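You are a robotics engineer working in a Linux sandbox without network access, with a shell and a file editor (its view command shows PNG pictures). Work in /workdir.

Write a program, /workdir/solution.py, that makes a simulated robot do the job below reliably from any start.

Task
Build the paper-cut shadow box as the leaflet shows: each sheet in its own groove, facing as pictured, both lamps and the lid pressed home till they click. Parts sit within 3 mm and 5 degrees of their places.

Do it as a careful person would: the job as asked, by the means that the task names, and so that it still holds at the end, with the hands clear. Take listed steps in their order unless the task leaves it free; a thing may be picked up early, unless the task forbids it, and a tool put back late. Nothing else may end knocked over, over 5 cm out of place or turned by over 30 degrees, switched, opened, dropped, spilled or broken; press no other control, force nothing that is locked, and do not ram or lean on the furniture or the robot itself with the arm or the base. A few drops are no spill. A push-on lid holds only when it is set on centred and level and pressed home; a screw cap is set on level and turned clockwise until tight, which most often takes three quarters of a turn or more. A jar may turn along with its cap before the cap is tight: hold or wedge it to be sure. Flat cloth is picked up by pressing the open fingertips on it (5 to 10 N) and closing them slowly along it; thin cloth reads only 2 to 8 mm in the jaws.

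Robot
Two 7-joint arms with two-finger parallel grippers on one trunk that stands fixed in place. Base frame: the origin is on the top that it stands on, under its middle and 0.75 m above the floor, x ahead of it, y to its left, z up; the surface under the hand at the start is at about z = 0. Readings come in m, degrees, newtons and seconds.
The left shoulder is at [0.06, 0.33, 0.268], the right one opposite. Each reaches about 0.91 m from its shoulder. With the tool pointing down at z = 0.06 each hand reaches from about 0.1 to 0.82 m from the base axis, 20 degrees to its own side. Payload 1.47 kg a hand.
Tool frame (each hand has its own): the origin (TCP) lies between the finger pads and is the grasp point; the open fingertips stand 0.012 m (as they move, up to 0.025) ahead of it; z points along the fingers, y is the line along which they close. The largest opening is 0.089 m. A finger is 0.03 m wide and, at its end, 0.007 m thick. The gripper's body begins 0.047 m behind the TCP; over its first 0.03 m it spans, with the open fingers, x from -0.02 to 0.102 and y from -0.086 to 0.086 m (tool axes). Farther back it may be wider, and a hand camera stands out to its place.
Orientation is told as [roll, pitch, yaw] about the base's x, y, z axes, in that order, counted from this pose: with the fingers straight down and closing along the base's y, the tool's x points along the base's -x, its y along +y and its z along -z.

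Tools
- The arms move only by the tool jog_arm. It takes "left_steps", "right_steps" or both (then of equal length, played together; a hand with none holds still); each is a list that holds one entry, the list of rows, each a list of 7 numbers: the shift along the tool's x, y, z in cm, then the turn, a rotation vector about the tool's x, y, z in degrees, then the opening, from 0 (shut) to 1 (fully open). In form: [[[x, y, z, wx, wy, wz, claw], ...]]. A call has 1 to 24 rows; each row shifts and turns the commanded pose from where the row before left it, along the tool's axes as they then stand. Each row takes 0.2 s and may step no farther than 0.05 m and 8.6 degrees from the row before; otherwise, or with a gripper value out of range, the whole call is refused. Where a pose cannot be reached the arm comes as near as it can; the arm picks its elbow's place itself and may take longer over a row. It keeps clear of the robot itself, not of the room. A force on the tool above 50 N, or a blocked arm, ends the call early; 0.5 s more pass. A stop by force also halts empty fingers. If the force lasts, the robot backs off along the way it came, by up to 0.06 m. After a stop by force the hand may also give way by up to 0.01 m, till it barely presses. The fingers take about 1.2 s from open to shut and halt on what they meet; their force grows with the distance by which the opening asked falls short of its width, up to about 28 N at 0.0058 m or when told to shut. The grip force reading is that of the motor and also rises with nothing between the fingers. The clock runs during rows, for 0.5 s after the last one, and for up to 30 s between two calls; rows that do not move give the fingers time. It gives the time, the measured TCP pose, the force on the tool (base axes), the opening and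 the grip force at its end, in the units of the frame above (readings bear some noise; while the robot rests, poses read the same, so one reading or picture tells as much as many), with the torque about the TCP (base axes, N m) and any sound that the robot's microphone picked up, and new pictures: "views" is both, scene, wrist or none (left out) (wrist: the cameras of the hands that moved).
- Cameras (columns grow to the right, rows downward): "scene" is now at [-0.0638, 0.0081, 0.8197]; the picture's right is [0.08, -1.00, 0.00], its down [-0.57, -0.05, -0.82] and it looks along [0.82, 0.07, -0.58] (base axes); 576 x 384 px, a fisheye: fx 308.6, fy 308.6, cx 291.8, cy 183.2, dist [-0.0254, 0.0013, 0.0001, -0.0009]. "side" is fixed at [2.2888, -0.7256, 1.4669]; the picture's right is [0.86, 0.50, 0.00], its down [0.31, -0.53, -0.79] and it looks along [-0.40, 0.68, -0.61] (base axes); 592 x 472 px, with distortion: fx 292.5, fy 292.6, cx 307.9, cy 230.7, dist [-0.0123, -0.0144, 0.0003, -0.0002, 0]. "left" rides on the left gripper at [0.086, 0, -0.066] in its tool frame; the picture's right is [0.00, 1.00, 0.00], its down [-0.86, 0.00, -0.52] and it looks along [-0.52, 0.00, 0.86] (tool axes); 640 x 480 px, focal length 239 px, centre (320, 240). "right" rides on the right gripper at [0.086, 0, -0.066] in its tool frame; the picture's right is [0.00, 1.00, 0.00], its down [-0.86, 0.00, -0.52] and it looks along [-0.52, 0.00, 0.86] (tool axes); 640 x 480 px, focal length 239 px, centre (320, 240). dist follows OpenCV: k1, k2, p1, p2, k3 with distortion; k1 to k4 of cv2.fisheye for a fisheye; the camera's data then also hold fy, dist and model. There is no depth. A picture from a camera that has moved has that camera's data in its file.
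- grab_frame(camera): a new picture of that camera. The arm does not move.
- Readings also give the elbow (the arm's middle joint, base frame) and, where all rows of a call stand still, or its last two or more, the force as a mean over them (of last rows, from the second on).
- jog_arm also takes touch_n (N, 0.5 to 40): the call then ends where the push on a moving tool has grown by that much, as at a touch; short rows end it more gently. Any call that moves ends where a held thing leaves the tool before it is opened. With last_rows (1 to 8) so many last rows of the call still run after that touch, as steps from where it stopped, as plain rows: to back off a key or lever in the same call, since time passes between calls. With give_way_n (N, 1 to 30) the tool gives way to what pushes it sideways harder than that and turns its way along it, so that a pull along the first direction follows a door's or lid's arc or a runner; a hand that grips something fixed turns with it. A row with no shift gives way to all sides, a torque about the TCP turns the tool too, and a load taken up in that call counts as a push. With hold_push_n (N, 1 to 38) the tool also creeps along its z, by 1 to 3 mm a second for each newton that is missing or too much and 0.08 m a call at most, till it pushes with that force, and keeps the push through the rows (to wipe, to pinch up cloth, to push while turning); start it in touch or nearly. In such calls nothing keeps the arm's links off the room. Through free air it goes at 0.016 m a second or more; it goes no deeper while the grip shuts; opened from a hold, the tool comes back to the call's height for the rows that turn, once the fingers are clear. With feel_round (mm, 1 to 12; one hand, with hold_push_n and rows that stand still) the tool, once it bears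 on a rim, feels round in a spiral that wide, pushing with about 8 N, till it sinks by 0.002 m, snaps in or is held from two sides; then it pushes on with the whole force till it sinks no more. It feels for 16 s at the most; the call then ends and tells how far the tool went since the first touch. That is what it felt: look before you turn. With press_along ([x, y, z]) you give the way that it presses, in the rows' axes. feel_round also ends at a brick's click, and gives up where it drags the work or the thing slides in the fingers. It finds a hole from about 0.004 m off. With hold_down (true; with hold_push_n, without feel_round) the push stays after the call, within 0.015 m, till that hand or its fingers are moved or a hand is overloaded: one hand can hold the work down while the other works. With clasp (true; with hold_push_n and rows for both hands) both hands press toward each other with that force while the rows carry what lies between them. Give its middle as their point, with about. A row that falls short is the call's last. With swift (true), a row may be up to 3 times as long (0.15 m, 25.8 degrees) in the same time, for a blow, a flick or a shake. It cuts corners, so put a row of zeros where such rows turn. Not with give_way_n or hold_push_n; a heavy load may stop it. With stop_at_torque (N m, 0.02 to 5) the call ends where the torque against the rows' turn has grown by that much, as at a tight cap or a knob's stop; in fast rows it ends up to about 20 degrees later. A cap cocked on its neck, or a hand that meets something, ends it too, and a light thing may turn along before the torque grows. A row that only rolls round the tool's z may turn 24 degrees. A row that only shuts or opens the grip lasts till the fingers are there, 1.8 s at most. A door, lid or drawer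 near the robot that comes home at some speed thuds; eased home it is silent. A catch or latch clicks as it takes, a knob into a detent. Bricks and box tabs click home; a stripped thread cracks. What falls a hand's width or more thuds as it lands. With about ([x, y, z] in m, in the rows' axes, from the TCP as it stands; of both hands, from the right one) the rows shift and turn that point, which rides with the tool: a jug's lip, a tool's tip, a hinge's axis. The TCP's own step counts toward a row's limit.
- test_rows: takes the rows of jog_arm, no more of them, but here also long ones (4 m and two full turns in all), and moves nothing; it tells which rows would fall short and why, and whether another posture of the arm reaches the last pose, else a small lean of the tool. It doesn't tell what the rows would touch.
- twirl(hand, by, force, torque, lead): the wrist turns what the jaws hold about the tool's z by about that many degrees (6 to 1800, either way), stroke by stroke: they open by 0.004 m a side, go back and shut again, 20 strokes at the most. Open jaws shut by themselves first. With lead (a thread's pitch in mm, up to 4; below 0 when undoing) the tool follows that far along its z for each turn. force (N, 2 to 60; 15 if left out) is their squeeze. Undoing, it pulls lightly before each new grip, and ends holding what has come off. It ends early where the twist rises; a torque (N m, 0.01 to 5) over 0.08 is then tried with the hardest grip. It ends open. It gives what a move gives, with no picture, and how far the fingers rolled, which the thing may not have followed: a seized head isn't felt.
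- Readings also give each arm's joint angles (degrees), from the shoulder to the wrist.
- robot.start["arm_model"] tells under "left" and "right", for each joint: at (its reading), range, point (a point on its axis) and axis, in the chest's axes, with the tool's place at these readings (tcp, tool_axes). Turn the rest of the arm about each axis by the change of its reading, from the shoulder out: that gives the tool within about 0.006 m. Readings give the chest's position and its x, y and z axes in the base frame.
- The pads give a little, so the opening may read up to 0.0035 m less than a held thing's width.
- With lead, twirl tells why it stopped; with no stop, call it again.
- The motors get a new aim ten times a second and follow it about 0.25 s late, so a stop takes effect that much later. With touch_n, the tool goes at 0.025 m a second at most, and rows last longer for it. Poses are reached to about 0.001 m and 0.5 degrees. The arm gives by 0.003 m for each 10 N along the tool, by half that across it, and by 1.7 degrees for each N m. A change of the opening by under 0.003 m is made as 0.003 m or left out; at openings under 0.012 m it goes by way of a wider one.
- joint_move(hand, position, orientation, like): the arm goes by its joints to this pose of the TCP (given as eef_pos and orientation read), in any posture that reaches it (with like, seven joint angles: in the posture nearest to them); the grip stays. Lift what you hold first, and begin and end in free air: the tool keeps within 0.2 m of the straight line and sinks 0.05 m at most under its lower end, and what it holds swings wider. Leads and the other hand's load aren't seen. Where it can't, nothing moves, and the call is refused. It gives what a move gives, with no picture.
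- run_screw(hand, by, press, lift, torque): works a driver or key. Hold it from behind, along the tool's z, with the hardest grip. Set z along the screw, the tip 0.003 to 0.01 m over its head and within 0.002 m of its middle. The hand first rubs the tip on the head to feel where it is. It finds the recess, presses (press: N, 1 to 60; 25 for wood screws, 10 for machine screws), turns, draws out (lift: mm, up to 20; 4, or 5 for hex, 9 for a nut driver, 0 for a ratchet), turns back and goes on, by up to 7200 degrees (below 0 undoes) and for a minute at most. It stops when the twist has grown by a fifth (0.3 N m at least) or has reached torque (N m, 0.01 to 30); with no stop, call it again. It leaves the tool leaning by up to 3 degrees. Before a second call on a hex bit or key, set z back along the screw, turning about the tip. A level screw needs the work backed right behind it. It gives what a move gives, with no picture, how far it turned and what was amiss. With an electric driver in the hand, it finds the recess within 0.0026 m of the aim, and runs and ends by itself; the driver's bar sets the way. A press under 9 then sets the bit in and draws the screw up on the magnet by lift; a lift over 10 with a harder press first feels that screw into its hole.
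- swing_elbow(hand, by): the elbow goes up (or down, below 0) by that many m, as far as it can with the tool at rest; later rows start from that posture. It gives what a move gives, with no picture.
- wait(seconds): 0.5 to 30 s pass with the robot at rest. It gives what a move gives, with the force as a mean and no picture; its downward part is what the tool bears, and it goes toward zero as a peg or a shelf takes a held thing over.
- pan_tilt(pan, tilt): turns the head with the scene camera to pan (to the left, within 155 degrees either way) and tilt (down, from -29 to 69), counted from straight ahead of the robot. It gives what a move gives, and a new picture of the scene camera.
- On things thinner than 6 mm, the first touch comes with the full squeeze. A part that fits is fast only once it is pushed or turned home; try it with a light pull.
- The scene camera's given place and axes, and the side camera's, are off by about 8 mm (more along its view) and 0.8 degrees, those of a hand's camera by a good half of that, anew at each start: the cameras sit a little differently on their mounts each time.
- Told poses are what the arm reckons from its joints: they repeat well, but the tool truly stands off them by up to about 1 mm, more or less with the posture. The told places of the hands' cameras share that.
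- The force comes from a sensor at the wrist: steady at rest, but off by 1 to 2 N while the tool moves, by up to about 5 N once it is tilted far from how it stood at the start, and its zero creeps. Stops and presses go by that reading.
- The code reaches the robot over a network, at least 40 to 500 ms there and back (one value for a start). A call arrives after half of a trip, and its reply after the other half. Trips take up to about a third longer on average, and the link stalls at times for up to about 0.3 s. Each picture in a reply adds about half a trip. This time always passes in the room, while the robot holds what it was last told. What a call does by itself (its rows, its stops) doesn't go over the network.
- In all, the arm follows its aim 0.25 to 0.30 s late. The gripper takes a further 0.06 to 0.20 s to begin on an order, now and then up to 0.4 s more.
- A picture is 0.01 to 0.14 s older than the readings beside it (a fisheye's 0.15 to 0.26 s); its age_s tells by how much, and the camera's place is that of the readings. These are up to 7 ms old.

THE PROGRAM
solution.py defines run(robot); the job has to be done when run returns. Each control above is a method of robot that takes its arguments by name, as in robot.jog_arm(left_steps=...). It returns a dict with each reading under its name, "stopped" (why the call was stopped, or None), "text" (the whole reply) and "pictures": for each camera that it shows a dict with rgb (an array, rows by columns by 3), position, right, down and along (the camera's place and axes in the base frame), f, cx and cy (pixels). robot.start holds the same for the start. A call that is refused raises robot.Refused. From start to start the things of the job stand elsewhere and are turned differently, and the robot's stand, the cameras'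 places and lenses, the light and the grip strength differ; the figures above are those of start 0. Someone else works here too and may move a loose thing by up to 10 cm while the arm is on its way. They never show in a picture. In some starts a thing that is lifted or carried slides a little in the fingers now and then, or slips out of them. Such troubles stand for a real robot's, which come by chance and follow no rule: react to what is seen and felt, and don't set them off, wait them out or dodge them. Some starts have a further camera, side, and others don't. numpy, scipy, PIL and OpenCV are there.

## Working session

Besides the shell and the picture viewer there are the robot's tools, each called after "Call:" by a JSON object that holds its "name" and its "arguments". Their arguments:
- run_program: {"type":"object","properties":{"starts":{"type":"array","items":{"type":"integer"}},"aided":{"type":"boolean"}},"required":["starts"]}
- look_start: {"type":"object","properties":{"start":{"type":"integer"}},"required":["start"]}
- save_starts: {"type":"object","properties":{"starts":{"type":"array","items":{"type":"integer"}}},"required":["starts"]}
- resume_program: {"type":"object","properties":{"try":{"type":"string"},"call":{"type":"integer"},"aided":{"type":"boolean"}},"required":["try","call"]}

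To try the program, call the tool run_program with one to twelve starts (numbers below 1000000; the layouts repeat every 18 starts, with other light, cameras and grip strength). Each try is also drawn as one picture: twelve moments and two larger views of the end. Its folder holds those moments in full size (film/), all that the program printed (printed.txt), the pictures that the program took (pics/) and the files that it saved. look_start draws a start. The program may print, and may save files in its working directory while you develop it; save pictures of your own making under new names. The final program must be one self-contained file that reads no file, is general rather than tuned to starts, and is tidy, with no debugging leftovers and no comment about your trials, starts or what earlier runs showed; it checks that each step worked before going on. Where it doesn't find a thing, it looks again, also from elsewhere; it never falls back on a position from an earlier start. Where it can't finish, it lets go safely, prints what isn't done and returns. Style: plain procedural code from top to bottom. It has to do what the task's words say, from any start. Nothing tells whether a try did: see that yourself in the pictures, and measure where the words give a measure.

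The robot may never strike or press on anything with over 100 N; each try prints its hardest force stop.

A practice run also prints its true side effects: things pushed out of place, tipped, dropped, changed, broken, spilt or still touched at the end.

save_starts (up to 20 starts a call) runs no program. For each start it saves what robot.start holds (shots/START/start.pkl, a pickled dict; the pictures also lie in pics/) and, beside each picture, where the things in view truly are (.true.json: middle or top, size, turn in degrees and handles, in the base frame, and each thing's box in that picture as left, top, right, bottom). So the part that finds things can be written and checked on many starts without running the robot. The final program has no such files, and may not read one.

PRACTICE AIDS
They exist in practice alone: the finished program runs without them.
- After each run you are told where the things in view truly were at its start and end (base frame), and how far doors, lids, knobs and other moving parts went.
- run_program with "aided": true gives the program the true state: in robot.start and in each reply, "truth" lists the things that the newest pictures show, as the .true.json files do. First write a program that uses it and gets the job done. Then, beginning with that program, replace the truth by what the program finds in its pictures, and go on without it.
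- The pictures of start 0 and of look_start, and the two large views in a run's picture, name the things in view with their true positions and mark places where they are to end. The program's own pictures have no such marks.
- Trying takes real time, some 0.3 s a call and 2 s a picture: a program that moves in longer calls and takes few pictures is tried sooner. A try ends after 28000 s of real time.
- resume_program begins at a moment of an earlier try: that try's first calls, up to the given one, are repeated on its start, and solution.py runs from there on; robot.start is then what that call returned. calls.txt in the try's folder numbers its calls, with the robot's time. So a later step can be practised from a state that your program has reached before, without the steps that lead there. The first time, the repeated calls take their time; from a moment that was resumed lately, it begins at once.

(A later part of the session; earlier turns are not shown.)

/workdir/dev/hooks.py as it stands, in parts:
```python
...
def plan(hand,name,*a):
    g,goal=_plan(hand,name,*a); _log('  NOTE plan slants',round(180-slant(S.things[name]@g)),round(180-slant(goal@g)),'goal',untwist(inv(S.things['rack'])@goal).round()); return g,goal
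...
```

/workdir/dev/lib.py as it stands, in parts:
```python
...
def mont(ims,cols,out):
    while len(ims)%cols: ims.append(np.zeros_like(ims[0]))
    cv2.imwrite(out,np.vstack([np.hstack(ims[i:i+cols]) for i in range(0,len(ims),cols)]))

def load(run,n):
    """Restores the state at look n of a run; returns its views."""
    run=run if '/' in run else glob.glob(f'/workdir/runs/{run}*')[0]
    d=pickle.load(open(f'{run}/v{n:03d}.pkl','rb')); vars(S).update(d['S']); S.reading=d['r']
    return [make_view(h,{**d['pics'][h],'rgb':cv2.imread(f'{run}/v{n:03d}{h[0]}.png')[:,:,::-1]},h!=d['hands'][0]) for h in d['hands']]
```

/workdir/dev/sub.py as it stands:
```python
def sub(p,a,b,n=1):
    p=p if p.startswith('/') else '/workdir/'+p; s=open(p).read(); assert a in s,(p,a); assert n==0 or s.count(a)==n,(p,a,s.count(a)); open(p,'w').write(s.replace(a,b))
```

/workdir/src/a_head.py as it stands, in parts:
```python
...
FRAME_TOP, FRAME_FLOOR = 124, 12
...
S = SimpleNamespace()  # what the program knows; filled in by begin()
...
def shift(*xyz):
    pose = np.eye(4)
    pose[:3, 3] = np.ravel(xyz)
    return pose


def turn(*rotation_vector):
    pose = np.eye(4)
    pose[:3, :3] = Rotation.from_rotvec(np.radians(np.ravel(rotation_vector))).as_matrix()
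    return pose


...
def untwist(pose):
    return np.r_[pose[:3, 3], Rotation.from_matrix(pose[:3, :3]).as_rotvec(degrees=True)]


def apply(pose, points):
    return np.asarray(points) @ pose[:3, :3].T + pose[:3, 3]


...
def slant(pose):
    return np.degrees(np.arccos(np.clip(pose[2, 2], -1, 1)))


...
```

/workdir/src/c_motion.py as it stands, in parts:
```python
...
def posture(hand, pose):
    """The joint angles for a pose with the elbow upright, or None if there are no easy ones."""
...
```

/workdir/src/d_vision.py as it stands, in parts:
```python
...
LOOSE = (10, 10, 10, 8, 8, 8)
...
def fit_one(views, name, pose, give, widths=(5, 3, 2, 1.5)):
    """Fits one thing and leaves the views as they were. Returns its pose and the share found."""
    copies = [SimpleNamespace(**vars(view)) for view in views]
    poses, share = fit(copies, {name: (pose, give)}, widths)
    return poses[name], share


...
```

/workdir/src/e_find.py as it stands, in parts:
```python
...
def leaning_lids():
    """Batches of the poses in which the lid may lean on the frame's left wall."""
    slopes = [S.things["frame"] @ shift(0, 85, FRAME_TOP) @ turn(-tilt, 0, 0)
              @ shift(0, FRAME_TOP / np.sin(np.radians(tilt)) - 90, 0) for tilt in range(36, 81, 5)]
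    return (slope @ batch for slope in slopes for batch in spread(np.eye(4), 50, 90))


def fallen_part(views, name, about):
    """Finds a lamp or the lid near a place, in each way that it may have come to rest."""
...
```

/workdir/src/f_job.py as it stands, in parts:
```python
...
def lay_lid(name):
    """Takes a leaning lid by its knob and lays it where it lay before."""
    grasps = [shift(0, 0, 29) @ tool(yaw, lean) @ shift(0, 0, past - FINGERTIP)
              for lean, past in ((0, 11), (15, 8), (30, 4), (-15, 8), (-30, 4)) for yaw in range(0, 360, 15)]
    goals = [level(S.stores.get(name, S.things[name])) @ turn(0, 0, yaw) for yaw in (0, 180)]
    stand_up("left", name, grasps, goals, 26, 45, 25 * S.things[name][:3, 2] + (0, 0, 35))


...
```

```bash
cd /workdir && cat src/f0_plan.py src/f_job.py
```

```text
# ---------------------------------------------------------------- grasping what lies askew

def hand_points(width):
    """Points on the gripper and the wrist, and points in the gap between the fingers."""
    clouds = []
    for low, high in [*hand_boxes(width), box((-60, 60), (-60, 60), (-330, -200)),
                      box((-15, 15), (-width / 2, width / 2), (0, FINGERTIP))]:
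        counts = np.int_((high - low) / (4 if high[2] > -20 else 12)) + 2
        grid = np.stack(np.meshgrid(*map(np.linspace, low, high, counts)), -1).reshape(-1, 3)
        clouds.append(grid[((grid == low) | (grid == high)).sum(1) > 1])
    return np.vstack(clouds[:-1]), clouds[-1]


def obstacles(but):
    return bodies_of(S.things, but) + [(level(S.things["rack"]), LEAFLET + GROUND)]


def free(hand, pose, points, bodies):
    """Whether the hand can come down and straight on to that pose without touching anything."""
    back = pose @ shift(0, 0, -35)
    if pose[2, 2] > -0.2 or min(spare_reach(hand, pose), spare_reach(hand, raised(back, 30))) < 8:
        return False
    if any(depth_in(apply(at, points), bodies).max() > -2
           for at in (pose, pose @ shift(0, 0, -15), back, raised(back, 40))):
        return False
    low, high = posture(hand, pose), posture(hand, above(hand, back, HIGH + 20))
    return low is not None and high is not None and abs(low - high).max() < 70


def edge_grasp(quarter, along, lean):
    """The TCP in a sheet's axes with the fingers over one of its edges; 0 is the top edge."""
    depth = 20 - 15 * abs(np.sin(np.radians(lean)))
    half = 72 if quarter % 180 else SHEET_HEIGHT / 2
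    return (shift(0, 0, SHEET_HEIGHT / 2) @ turn(quarter, 0, 0) @ shift(0, along, half - depth)
            @ tool(-90, lean) @ shift(0, 0, -FINGERTIP))


def plan(hand, name, grasps, goals, width):
    """The most upright free grasp that serves for the first goal that can be served at all."""
    source, others = S.things[name], obstacles(name)
    points, gap = hand_points(width)
    grasps = [grasp for grasp in grasps if depth_in(apply(source @ grasp, gap), others).max() < -2
              and free(hand, source @ grasp, points, obstacles(None))]
    for goal in goals:
        for grasp in sorted(grasps, key=lambda grasp: -min(slant(source @ grasp), slant(goal @ grasp)) // 10):
            if slant(goal @ grasp) > 115 and free(hand, goal @ grasp, points, others):
                return grasp, goal
    raise Trouble("the fingers cannot get at it where it lies")


def leeway(frame):
    """The reach that the arms have to spare for the lid and for the foremost groove."""
    return min(spare_reach("left", frame @ raised(HOMES["lid"], 60) @ tool(0)),
               spare_reach("right", frame @ shift(GROOVES[-1], 0, FRAME_TOP + 8) @ edge_grasp(0, 0, 45)))


def better_place():
    """A free place beside the rack for the frame, if it stands out of reach; else None."""
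    now = leeway(S.things["frame"])
    if now >= 0:
        return None
    loose = bodies_of({name: pose for name, pose in S.things.items() if name not in S.done}, "frame")
    places = [S.things["rack"] @ shift(8, y, 0) for y in range(240, 400, 5)]
    places = [pose for pose in places if leeway(pose) > now + 10
              and depth_in(apply(pose, MODELS["frame"].edges[:, :3]), loose).max() < -6]
    return max(places, key=lambda pose: min(leeway(pose), 15), default=None)


# ---------------------------------------------------------------- handling the parts

def centred(name, grip):
    """The jaws put the part's axis, or a sheet's whole plane, midway between them."""
    grip = grip.copy()
    if name in SHEETS:
        normal = grip[:3, 0]
        grip[:3, :3] = (turn(np.degrees(np.cross(normal, (0, np.sign(normal[1]), 0)))) @ grip)[:3, :3]
    else:
        axis = grip[:3, 2]
        grip[:3, :3] = (turn(np.degrees(np.cross(axis, axis * (1, 0, 1)))) @ grip)[:3, :3]
    grip[1, 3] = 0
    return grip


def close_on(hand, pose, thickness):
    """Goes straight on to the pose and grips."""
    back, width = S.aim[hand], opening(hand)
    if not move(hand, pose, step=5, touch=5):
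        move(hand, back)
        raise Trouble("the fingers met something on the way to it")
    set_fingers(hand, 0)
    jog({hand: [np.zeros(6)] * 2})
    if not max(0.6 * thickness, thickness - 4) < opening(hand) < thickness + 2:
        set_fingers(hand, width)
        move(hand, back)
        raise Trouble("the fingers did not get it")


def take(hand, name, pose, thickness):
    close_on(hand, pose, thickness)
    S.stores[name] = S.things[name]
    S.held[hand] = name, centred(name, inv(tcp(hand)) @ S.things[name]), opening(hand)


def holding(hand, pose):
    """The pose of the TCP that puts the held thing at that pose of the frame's axes."""
    pose = S.things["frame"] @ pose
    return within_reach(hand, pose @ inv(S.held[hand][1]), pose[:3, 3], 3)


def release(hand, width):
    del S.held[hand]
    set_fingers(hand, width)
    jog({hand: [np.zeros(6)] * 2})


def watch_from(hand):
    """The right hand watches the frame from its side, the left hand from behind it."""
    pose = S.things["frame"] @ (shift(-20, -250, 200) @ tool(-90, 65) if hand == "right" else
                                shift(-240, 0, 320) @ tool(0, -30) @ inv(shift(CAMERA)))
    pose = within_reach(hand, pose)
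    if norm((S.aim[hand] - pose)[:3, 3]) > 20:
        go_over(hand, pose)
    set_fingers(hand, FULL_OPENING)


def inspect(hand, watched):
    """Finds the frame anew and, with the other hand's camera to help, the held part."""
    name, grip, _ = S.held[hand]
    views = look(hand, OTHER[hand]) if watched else look(hand)
    spot(views, "frame", STANDING)
    if not watched:
        return views
    place(name, tcp(hand) @ centred(name, grip))
    fit(views, {"frame": (S.things["frame"], STANDING)}, (2, 1.5))
    spot(views, name, IN_HAND, slides(hand))
    poses, _ = fit(views, {"frame": (S.things["frame"], STANDING), name: (S.things[name], IN_HAND)},
                   (3, 2, 1.5, 1.5))
    for thing, pose in poses.items():
        place(thing, pose)
    return views


def line_up(hand, goal, tolerance, watched=True):
    """Brings the held part to a goal in the frame's axes, by sight. Returns the last views."""
    for _ in range(4):
        frame = S.things["frame"]
        travel(hand, holding(hand, goal))
        if watched:
            watch_from(OTHER[hand])
        views = inspect(hand, watched)
        if watched and norm((S.things["frame"] - frame)[:3, 3]) > 20:
            park(OTHER[hand])
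        name, grip, _ = S.held[hand]
        miss = untwist(inv(holding(hand, goal) @ grip) @ S.things[name])
        if norm(miss[:2]) < tolerance and abs(miss[2]) < 3 and norm(miss[3:]) < 1.5:
            break
    return views


def at_home(name):
    miss = inv(S.things["frame"] @ HOMES[name]) @ S.things[name]
    askew = slant(miss) if name in LAMPS else norm(wrap(untwist(miss)[3:], 180 if name == "lid" else 360))
    return norm(miss[:2, 3]) < 3 and miss[2, 3] < 4.5 and askew < 4


def set_down(hand, name, width):
    """Lowers a lamp or the lid onto its catch and lets go."""
    move(hand, holding(hand, raised(HOMES[name], -2)), step=2, touch=4)
    if not at_home(name):
        raise Trouble("it stands on a rim")
    release(hand, width)
    travel(hand, raised(tcp(hand), 10))


def press_home(hand, name, snaps):
    """Presses on the part's top with the shut fingertips till one more click has been heard."""
    height = LAMP_HEIGHT if name in LAMPS else LID_HEIGHT
    top = apply(S.things["frame"] @ HOMES[name], (0, 0, height + FINGERTIP + 1))
    pose = shift(top) @ tool(heading(tcp(hand)) + 180)
    travel(hand, raised(pose, 8))
    for _ in range(2):
        if S.snaps > snaps:
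            return
        set_fingers(hand, 0)
        move(hand, raised(pose, -4), step=2, touch=3)
        for force in (12, 18, 24, 31, 38):
            if S.snaps == snaps:
                jog({hand: [np.zeros(6)] * 8}, hold_push_n=force, give_way_n=2)
        jog({hand: [(0, 0, -1, 0, 0, 0)] * 4 + [np.zeros(6)]})
        S.aim[hand] = tcp(hand)
        travel(hand, raised(pose, 15))
    if S.snaps == snaps:
        raise Trouble("it did not click")


def bring_near():
    """Slides the frame by its side wall to where both arms reach it, if they do not."""
    hand, grasp, goal = "right", shift(10, -76.5, FRAME_TOP + 8) @ tool(180, 15), better_place()
    if goal is None:
        return
    park("left")
    set_fingers(hand, 32)
    go_over(hand, raised(S.things["frame"] @ grasp, 70))
    spot(look(hand), "frame", STANDING)
    start = level(S.things["frame"])
    goal = level(raised(goal, (start - goal)[2, 3]))
    travel(hand, raised(start @ grasp, 30))
    close_on(hand, start @ grasp, 17)
    move(hand, goal @ grasp, step=5, touch=14)
    set_fingers(hand, 32)
    place("frame", level(tcp(hand) @ inv(grasp)))
    travel(hand, raised(tcp(hand), 70))
    spot(look(hand), "frame", STANDING)


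def fetch_lamp(name):
    hand = "left"
    bring_near()
    if slant(S.things[name]) > 45:
        stand_lamp(name)
    lamp = S.things[name] @ turn(0, 0, heading(S.things["frame"]) - heading(S.things[name]))
    grasp = shift(0, 0, LAMP_HEIGHT - 4) @ tool(180)
    place(name, lamp)
    watch_from("right")
    set_fingers(hand, 45)
    go_over(hand, lamp @ raised(grasp, 50), 240)
    spot(look(hand), name, STANDING, spread(lamp, 16, 0, 4))
    lamp = S.things[name]
    travel(hand, lamp @ raised(grasp, 35))
    take(hand, name, lamp @ grasp, 21)
    if not move(hand, lamp @ raised(grasp, 30), step=5, touch=14):
        release(hand, 45)
        raise Trouble("it is caught where it stands")


def insert_lamp(name):
    hand, home, snaps = "left", HOMES[name], S.snaps
    over = raised(home, FRAME_TOP)
    bring_near()
    watch_from("right")
    go_over(hand, holding(hand, over), 300)
    line_up(hand, over, 3)
    if better_place() is not None:
        raise Trouble("the frame stands out of reach")
    if not move(hand, holding(hand, raised(home, 30)), step=5, touch=4):
        raise Trouble("it met something in the frame")
    line_up(hand, raised(home, 20), 0.8, False)
    set_down(hand, name, 27)
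    press_home(hand, name, snaps)


def set_aside(hand, goal):
    """Stands the held part at a pose in the rack or on the board, and lets go."""
    pose = goal @ inv(S.held[hand][1])
    go_over(hand, within_reach(hand, raised(pose, 45), spare=3), HIGH + 20)
    for beside in (0, 2.5, -2.5):
        pose = within_reach(hand, goal @ shift(beside, 0, 0) @ inv(S.held[hand][1]), spare=3)
        travel(hand, within_reach(hand, raised(pose, 45), spare=3))
        move(hand, raised(pose, -BOARD - 4), step=4, touch=3)
        if (tcp(hand) - pose)[2, 3] < 15:
            break
    release(hand, opening(hand) + 16)
    travel(hand, tcp(hand) @ shift(0, 0, -35))


def stand_up(hand, name, grasps, goals, thickness, width, way_out):
    """Takes a fallen part, draws it out of where it lies and stands it at one of the goals."""
    source = S.things[name]
    grasp, goal = plan(hand, name, grasps, goals, width)
    set_fingers(hand, width)
    go_over(hand, source @ grasp @ shift(0, 0, -35))
    take(hand, name, source @ grasp, thickness)
    S.stores[name] = goal
    if not move(hand, within_reach(hand, shift(way_out) @ source @ grasp, spare=3), step=5, touch=14):
        release(hand, width)
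        raise Trouble("it is caught where it lies")
    set_aside(hand, goal)


def stand_lamp(name):
    """Draws a lying lamp out lengthwise, as something may rest on it, and stands it where its top lay."""
    source = S.things[name]
    grasps = [shift(0, 0, height) @ tool(yaw, -45) @ shift(0, 0, -back) for height in range(72, 40, -4)
              for back in (27, 29.5) for yaw in (0, 10, -10)]
    foot = level(source @ shift(11, 0, 85) @ turn(0, -90, 0))
    goals = [foot @ turn(0, 0, yaw) for yaw in (180, 135, 225, 90, 270, 45, 315, 0)]
    stand_up("left", name, grasps, goals, 21, 31, 50 * source[:3, 2] + (0, 0, 30))


def stand_sheet(name):
    """Takes a fallen sheet by any free edge and stands it in the rack, as nearly right as can be."""
    source = S.things[name]
    grasps = [edge_grasp(quarter, along, lean) @ turn(0, 0, roll) for along in (0, 18, -18, 36, -36, 54, -54)
              for quarter in range(0, 360, 90 if abs(along) < 40 else 180)
              for lean in range(-60, 61, 15) for roll in (0, 180)]
    slots = sorted((slot for slot in rack_slots() if vacant(name, slot)),
                   key=lambda slot: abs(slot[0, 3] - 520))
    on_side = [shift(0, -66, 72) @ turn(0, 0, yaw) @ turn(quarter, 0, 0) @ shift(0, 0, -SHEET_HEIGHT / 2)
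               for yaw in (0, 180) for quarter in (90, 270)]
    goals = [slot @ way for way in (np.eye(4), turn(0, 0, 180), *on_side) for slot in slots]
    stand_up("right", name, grasps, goals, 2.6, 18, 60 * ((0, 0, 1) - source[2, 0] * source[:3, 0]))


def in_rack(name):
    misses = [untwist(inv(slot) @ S.things[name]) for slot in rack_slots()]
    return any((abs(miss) < (8, 45, 8, 5, 6, 8)).all() for miss in misses)


def sheet_grasp(name):
    """The TCP in a sheet's axes, leaning no more than the arm needs to reach the groove."""
    for lean in (25, 30, 35, 40, 45):
        grasp = edge_grasp(0, 0, lean)
        if spare_reach("right", S.things["frame"] @ raised(HOMES[name], FRAME_TOP) @ grasp) > 12:
            break
    return grasp


def fetch_sheet(name):
    hand, grasp = "right", sheet_grasp(name)
    for _ in range(4):
        if not in_rack(name):
            stand_sheet(name)
            find_again(hand, name)
    if not in_rack(name):
        raise Trouble("it does not stay upright in the rack")
    set_fingers(hand, 20)
    go_over(hand, within_reach(hand, raised(S.things[name] @ shift(-35, 0, 0) @ grasp, 55)), 220)
    watch_from("left")
    spot(look(hand), name, SLOTTED, spread(S.things[name], 20, 0, 3))
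    tip = apply(S.things[name] @ grasp, (0, 0, FINGERTIP))
    pose = within_reach(hand, S.things[name] @ grasp, tip, 6, S.things[name][:3, 1])
    travel(hand, within_reach(hand, raised(pose, 30), spare=3))
    take(hand, name, pose, 2.6)
    beside = holding(hand, shift(0, -220, ALOFT) @ HOMES[name])
    travel(hand, within_reach(hand, raised(pose, 35), spare=3),
           within_reach(hand, raised(pose, FRAME_TOP + 12)), beside)


def check_window(view, name):
    """Puts the held sheet back if its window shows that it is another one, or faces away."""
    pose, shares = S.things[name], {}
    things = {thing: S.things[thing] for thing in ["frame"] + S.done}
    for other, yaw in [(other, yaw) for other in SHEETS if other not in S.done for yaw in (0, 180)]:
        shares[other, yaw] = np.mean(edges_found(view, other, {**things, other: pose @ turn(0, 0, yaw)}))
    other, yaw = max(shares, key=shares.get)
    if shares[other, yaw] > shares[name, 0] + 0.04:
        set_aside("right", S.stores[name])
        S.things[name], S.things[other] = S.things[other], S.things[name] @ turn(0, 0, yaw)
        S.stores[name] = S.things[name]
        raise Trouble("the window of the sheet in the hand was not as pictured")


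def insert_sheet(name):
    hand, home = "right", HOMES[name]
    over = raised(home, FRAME_TOP - FRAME_FLOOR + 8)
    watch_from("left")
    line_up(hand, raised(home, ALOFT), 5)
    check_window(line_up(hand, over, 0.8)[1], name)
    if not move(hand, holding(hand, raised(over, -22)), step=2, touch=2.5):
        raise Trouble("it did not enter its groove")
    # The opening fingers would push the sheet behind, so they let go just above its top edge.
    tips = apply(inv(S.held[hand][1]), [(x, 0, FINGERTIP) for x in (-15, 15)])
    last = holding(hand, raised(home, max(2, SHEET_HEIGHT - tips[:, 2].min())))
    if not move(hand, last, step=5, touch=4):
        raise Trouble("it stuck in its groove")
    release(hand, 12)
    travel(hand, raised(last, 10), within_reach(hand, raised(last, 70)))
    views = look(hand, "left")
    spot(views, "frame", STANDING)
    fit(views, {"frame": (S.things["frame"], STANDING)}, (2, 1.5))
    place(name, S.things["frame"] @ home)
    spot(views, name, IN_GROOVE, [S.things[name][None]])
    if not at_home(name):
        raise Trouble("it is not down in its groove")


def lay_lid(name):
    """Takes a leaning lid by its knob and lays it where it lay before."""
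    grasps = [shift(0, 0, 29) @ tool(yaw, lean) @ shift(0, 0, past - FINGERTIP)
              for lean, past in ((0, 11), (15, 8), (30, 4), (-15, 8), (-30, 4)) for yaw in range(0, 360, 15)]
    goals = [level(S.stores.get(name, S.things[name])) @ turn(0, 0, yaw) for yaw in (0, 180)]
    stand_up("left", name, grasps, goals, 26, 45, 25 * S.things[name][:3, 2] + (0, 0, 35))


def fetch_lid(name):
    hand = "left"
    if slant(S.things[name]) > 15:
        lay_lid(name)
    watch_from("right")
    set_fingers(hand, 55)
    away = (S.things[name] - S.things["frame"])[:2, 3]
    yaw = easy_yaw(hand, S.things[name][:3, 3], np.degrees(np.arctan2(away[1], away[0])) + 180)
    go_over(hand, vantage(hand, apply(S.things[name], (0, 0, 14)), yaw, 0, 270), 260)
    views = look(hand)
    spot(views, name, LYING, spread(S.things[name], 130, 90))
    grasp = shift(0, 0, LID_HEIGHT + 1) @ tool(yaw - heading(S.things[name]))
    go_over(hand, within_reach(hand, raised(S.things[name] @ grasp, 60)), 200)
    before = S.things[name]
    spot(look(hand) + views, name, LYING)
    if norm((S.things[name] - before)[:3, 3]) > 15:
        raise Trouble("it was moved")
    travel(hand, raised(S.things[name] @ grasp, 35))
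    take(hand, name, S.things[name] @ grasp, 26)


def insert_lid(name):
    hand, snaps = "left", S.snaps
    over = raised(HOMES[name], LID_SKIRT + 12)
    end = S.things["frame"] @ over @ inv(S.held[hand][1])
    if abs(wrap(heading(end) - 15)) > 90:
        place(name, S.things[name] @ turn(0, 0, 180))
    watch_from("right")
    go_over(hand, holding(hand, over), 205)
    line_up(hand, over, 1.2)
    set_down(hand, name, 45)
    press_home(hand, name, snaps)


def install(name):
    hand, fetch, insert = (("right", fetch_sheet, insert_sheet) if name in SHEETS else
                           ("left", fetch_lamp, insert_lamp) if name in LAMPS else
                           ("left", fetch_lid, insert_lid))
    missing = name if slant(S.things[name]) > 45 else None  # what lies may have rolled since
    for _ in range(6):
        try:
            if hand in S.held:
                move(hand, above(hand, tcp(hand), 245), step=20)
            if hand in S.held and missing == name:
                set_aside(hand, S.stores[name])
            if missing:
                find_again(hand, missing)
            if hand not in S.held and not (name in SHEETS and at_home(name)):
                fetch(name)
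            if hand in S.held:
                insert(name)
            S.done.append(name)
            return place("frame", S.things["frame"])
        except Trouble as trouble:
            print(f"The {name}: {trouble}.")
            missing = trouble.name if isinstance(trouble, Lost) else None if hand in S.held else name
    raise Trouble(f"the {name} would not go in")


def withdraw(hand):
    """Puts back what the hand still holds, and takes the hand clear."""
    try:
        if hand in S.held:
            set_aside(hand, S.stores[S.held[hand][0]])
        park(hand)
    except (Trouble, Blocked, S.robot.Refused) as trouble:
        print(f"The {hand} hand stays where it is: {trouble}.")


def run(robot):
    begin(robot)
    try:
        survey()
        for name in HOMES:
            install(name)
    except (Trouble, Blocked, robot.Refused) as trouble:
        print(f"Stopped: {trouble}.")
    for hand in sorted(HANDS, key=lambda hand: hand in S.held):
        withdraw(hand)
    missing = [name for name in HOMES if name not in S.done]
    print("Not done: " + ", ".join(missing) if missing else "The shadow box is built.")
```

```bash
cd /workdir && ls runs/033_start16 | tail -30; cat dev/t21.py; cat dev/lib.py; cat dev/build.sh
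```

```text
v103.pkl
v103l.png
v104.pkl
v104l.png
v105.pkl
v105l.png
v106.pkl
v106l.png
v107.pkl
v107l.png
v108.pkl
v108l.png
v109.pkl
v109l.png
v110.pkl
v110l.png
v111.pkl
v111l.png
v112.pkl
v112l.png
v113.pkl
v113l.png
v114.pkl
v114l.png
v115.pkl
v115l.png
v116.pkl
v116l.png
v117.pkl
v117l.png
from lib import *
import re
for s,true in ((1,(502,182,95)),(11,(595,73,100)),(14,(510,108,89)),(15,(501,124,98)),(0,None),(3,None),(7,None)):
    run=f'/workdir/runs/032_start{s}'; L=open(run+'/log.txt').read(); n0=int(re.findall(r'v(\d+) spot',L[:L.index('NOTE dropped lid')])[-1])
    views=[load(run,n)[0] for n in range(n0+1,n0+5)]; last=S.things.pop('lid'); about=(last+S.stores['lid'])[:3,3]/2
    t=time.process_time(); p=fallen_part(views,'lid',about); t=time.process_time()-t
    if p is None: print(s,'none',t); continue
    S.things['lid']=p; print(s,apply(p,(0,0,19.5)),true,round(slant(p)),fit_one(views,'lid',p,LOOSE)[1],round(t,1))
    if true:
        import lib
        def su(hand,name,grasps,goals,th,w,wo):
            t=time.process_time(); g,goal=plan(hand,name,grasps,goals,w); print('   plan',round(180-slant(p@g)),round(180-slant(goal@g)),posture(hand,p@g),posture(hand,goal@g),round(time.process_time()-t,1))
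        lib.stand_up=su
        try: lay_lid('lid')
        except Trouble as e: print('  ',e)
import sys,json,pickle,glob,time,os,cv2,numpy as np
np.set_printoptions(precision=2,suppress=True,linewidth=200)
src=''.join(open(f).read() for f in sorted(glob.glob('/workdir/src/*.py')))
exec(compile(src,'main','exec'),globals())
def fake(s):
    st=pickle.load(open(f'/workdir/shots/{s}/start.pkl','rb')); begin(SimpleNamespace(start=st)); return st
def xview(f,hand,other=False):
    d=pickle.load(open(f,'rb')); S.reading=d['r']; return make_view(hand,d['pic'],other)
def truth(s):
    T={}
    for f in glob.glob(f'/workdir/shots/{s}/pics/000_*.true.json'):
        for t in json.load(open(f))['things']: T.setdefault(t['name']+('' if 'lamp' not in t['name'] else str(round(t['centre'][1],1))),t)
    return T
def draw(view,things,out=None,sc=2,hands=False,all_things=None):
    im=cv2.resize(np.clip(view.image,0,255).astype('u1')[:,:,::-1],None,fx=sc,fy=sc,interpolation=cv2.INTER_CUBIC).copy()
    T={**S.things,**things}
    for name in things:
        e=visible_edges(view,name,T)
        if not len(e): continue
        err,w,_,_=edge_errors(view,T[name],np.eye(4),e,1.5); uv=pixels(view,apply(inv(camera(view))@T[name],e[:,:3]))
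        for a,b,c in zip(uv,err,w): cv2.circle(im,tuple(int(u) for u in (a+.5)*sc),1,(0,255,0) if abs(b)<1 and c>0 else (0,0,255),-1)
    if hands:
        g=np.stack(np.meshgrid(np.arange(0,640,4),np.arange(0,480,4)),-1).reshape(-1,2); P=apply(camera(view),np.c_[(g-view.centre)/view.f,np.ones(len(g))]*600)
        for a in g[hidden(camera(view)[:3,3],P,view.hands)]: cv2.circle(im,tuple(int(u) for u in (a+.5)*sc),1,(255,200,0),-1)
    if out: cv2.imwrite(out,im)
    return im
def mont(ims,cols,out):
    while len(ims)%cols: ims.append(np.zeros_like(ims[0]))
    cv2.imwrite(out,np.vstack([np.hstack(ims[i:i+cols]) for i in range(0,len(ims),cols)]))

def load(run,n):
    """Restores the state at look n of a run; returns its views."""
    run=run if '/' in run else glob.glob(f'/workdir/runs/{run}*')[0]
    d=pickle.load(open(f'{run}/v{n:03d}.pkl','rb')); vars(S).update(d['S']); S.reading=d['r']
    return [make_view(h,{**d['pics'][h],'rgb':cv2.imread(f'{run}/v{n:03d}{h[0]}.png')[:,:,::-1]},h!=d['hands'][0]) for h in d['hands']]
#!/bin/bash
cd /workdir; if [ "$1" = final ]; then cat src/*.py > solution.py; else cat src/*.py dev/hooks.py $1 > solution.py; fi; python -m pyflakes solution.py 2>/dev/null | head; python -c "import ast;ast.parse(open('solution.py').read())"; wc -l solution.py
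```

```bash
cd /workdir && dev/build.sh final && grep -n "dropped lid" -B3 -A8 runs/033_start16/log.txt | cut -c1-200 | head -30; awk 'length>120' solution.py | wc -l; awk 'length>110' solution.py | wc -l
```

```text
1513 solution.py
152-[416]   v56 spot lid True [96.] moved [-0.  -1.5  0.   0.1 -0.2  0.1] 0.0s
153-[418]   v57 spot lid True [91. 85. 96.] moved [ 0.1  0.1  0.3  0.  -0.  -0. ] 0.0s
154-[424] insert_lid lid
155:[427] NOTE dropped lid [ 33. 115. 153.   0.  -0.  67.]
156-[429]   TROUBLE in insert_lid : the lid is not where it was
157-The lid: the lid is not where it was.
158-[429] find_again left lid
159-[440]   swing left False [14. 32. 12. 57. -6. 92. 33.] -> [  16.   14.    5.   83.   -1.   84. -139.] [ 0.  0. -0. -0.  0. -0.] []
160-[469]   swing left False [ 31.  29. -36.  66.  17.  90.  88.] -> [  25.   15.    0.   81.    0.   84. -140.] [-1. -0.  1. -0.  0. -0.] []
161-[500]   swing left False [ 40.  30. -41.  67.  19.  90.  93.] -> [   5.   10.    0.   88.   -0.   82. -140.] [-0.  0. -0. -0. -0.  0.] []
162-[515]   TROUBLE in find_again : the lid is not where it was
163-[515]   NOTE not found None
0
3
```

```bash
cd /workdir && cat > dev/t22.py <<'EOF'
from lib import *
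run='/workdir/runs/033_start16'
ims=[]
for n in range(58,62):
    v=load(run,n)[0]
    ims.append(np.clip(v.image,0,255).astype('u1')[:,:,::-1].copy())
mont(ims,2,'/tmp/m22.png')
print(S.things['frame'])
EOF
cd dev && python t22.py
```

```text
[[  1.    -0.06  -0.   611.28]
 [  0.06   1.     0.    -0.4 ]
 [  0.    -0.     1.    11.49]
 [  0.     0.     0.     1.  ]]
```

View /tmp/m22.png

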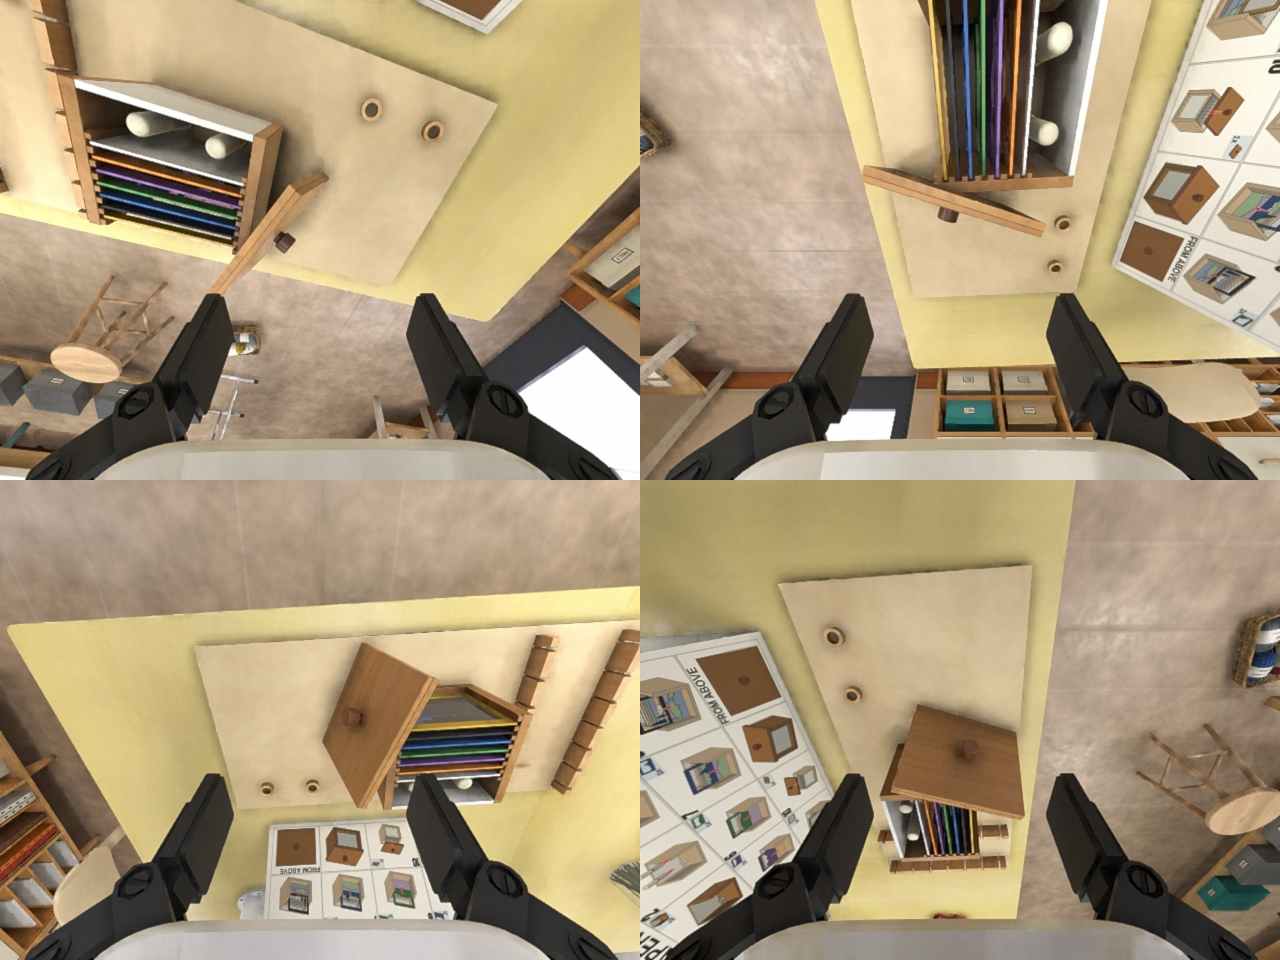

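```bash
cd /workdir && python - <<'EOF'
import sys; sys.path.insert(0,'dev')
from sub import sub
sub('src/e_find.py','''    """Batches of the poses in which the lid may lean on the frame's left wall."""
    slopes = [S.things["frame"] @ shift(0, 85, FRAME_TOP) @ turn(-tilt, 0, 0)
              @ shift(0, FRAME_TOP / np.sin(np.radians(tilt)) - 90, 0) for tilt in range(36, 81, 5)]
''','''    """Batches of the poses in which the lid may lean on the frame's left wall, or on its corners."""
    slopes = [S.things["frame"] @ shift(-70 * np.sign(skew), 85, FRAME_TOP) @ turn(0, 0, skew)
              @ turn(-tilt, 0, 0) @ shift(35 * np.sign(skew), FRAME_TOP / np.sin(np.radians(tilt)) - 90, 0)
              for tilt in range(36, 81, 5) for skew in range(-30, 31, 10)]
''',1)
EOF
cat > dev/t23.py <<'EOF'
from lib import *
import re,lib
for run,true in (('033_start16',(661,121,90)),('033_start1',None),('033_start2',None),('033_start5',None),('033_start11',None),('033_start14',None),('033_start15',None),('033_start17',None),('032_start0',None),('032_start3',None)):
    run='/workdir/runs/'+run; L=open(run+'/log.txt').read(); n0=int(re.findall(r'v(\d+) spot',L[:L.index('NOTE dropped lid')])[-1])
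    views=[load(run,n)[0] for n in range(n0+1,n0+5)]; last=S.things.pop('lid'); about=(last+S.stores['lid'])[:3,3]/2
    t=time.process_time(); p=fallen_part(views,'lid',about); t=time.process_time()-t
    if p is None: print(run,'none',t); continue
    S.things['lid']=p; print(run,apply(p,(0,0,19.5)),true,round(slant(p)),untwist(inv(S.things['frame'])@p),fit_one(views,'lid',p,LOOSE)[1],round(t,1))
    if slant(p)>15:
        def su(hand,name,grasps,goals,th,w,wo):
            t=time.process_time(); g,goal=plan(hand,name,grasps,goals,w); print('   plan',round(180-slant(p@g)),round(180-slant(goal@g)),posture(hand,p@g),posture(hand,goal@g),round(time.process_time()-t,1))
        lib.stand_up=su
        try: lay_lid('lid')
        except Trouble as e: print('  ',e)
EOF
cd dev && python t23.py
```

```text
/workdir/runs/033_start16 [660.87 122.3   90.43] (661, 121, 90) 74 [ 49.45 102.27  73.55 -43.13  64.4   57.91] 0.8686274509803922 14.4
   plan 49 30 [ 2.56 39.32  0.   90.93 57.47 62.85 19.4 ] [   0.88   33.94    0.    103.4    45.35   41.55 -105.27] 1.1
/workdir/runs/033_start1 [531.19 205.85  89.04] None 44 [ 28.49 140.01  64.03 -44.31   2.3   -5.33] 0.8550955414012739 14.0
   plan 29 15 [  2.27  13.31   0.   123.74  39.66  50.34  62.56] [ 11.46  21.99   0.   118.5  -21.19  44.44 116.98] 2.0
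/workdir/runs/033_start2 [648.33 120.34 101.  ] None 63 [ 43.51  99.43  80.76 -62.86   2.7   -4.38] 0.8768233387358185 13.9
   plan 39 30 [ 10.48  25.24   0.   109.34  58.84  38.28  31.34] [ 19.7   43.87   0.    85.15 -36.58  57.02 112.19] 1.6
/workdir/runs/033_start5 [673.95  41.14 151.24] None 5 [ 23.92  64.66 120.34  -2.43   3.94  24.86] 0.9073170731707317 14.8
/workdir/runs/033_start11 [573.87 104.26  89.93] None 45 [ 19.79 138.78  66.71 -44.73   2.05  -5.  ] 0.8368 12.9
   plan 30 15 [ 13.34  21.9    0.   112.33  41.43  47.43  72.41] [ 15.22  41.59   0.    85.33 -15.02  61.24 126.8 ] 1.9
/workdir/runs/033_start14 [509.44  78.3   97.63] None 56 [  5.37 112.42  76.33 -56.35   1.73  -3.53] 0.86084142394822 13.6
   plan 28 30 [ 17.35  16.     0.   117.92  36.78  52.07  93.11] [ 18.48  51.96   0.    66.99  -6.86  90.32 167.93] 1.7
/workdir/runs/033_start15 [531.12 130.75  97.17] None 55 [ 26.5  113.83  75.16 -54.87   2.26  -4.5 ] 0.8954983922829582 12.6
   plan 27 30 [ 11.14  17.7    0.   114.67  32.6   56.04  89.97] [ 19.62  29.22   0.   106.71 -21.41  68.45 149.57] 1.8
/workdir/runs/033_start17 [651.06 120.68  98.27] None 58 [ -2.41 104.2   76.91 -58.04  -0.31   0.57] 0.8929159802306426 13.7
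   plan 34 30 [ 13.51  24.06   0.   111.31  53.37  30.92  40.61] [ 18.72  55.92   0.    62.48 -27.41  77.37 125.91] 1.7
/workdir/runs/032_start0 [614.86 303.28  31.26] None 0 [-58.07 236.77   0.03  -0.1   -0.03  75.47] 0.9633757961783439 14.5
/workdir/runs/032_start3 [596.71 287.87  31.13] None 0 [ 65.28 282.04   0.82   0.06   0.04  -4.54] 0.9761146496815286 15.0
```

```bash
cd /workdir && dev/build.sh final && cp solution.py /tmp/final_034.py && grep -n -i -E "debug|trial|TODO|hook|open\(|pickle|truth" solution.py
```

```text
1514 solution.py
```

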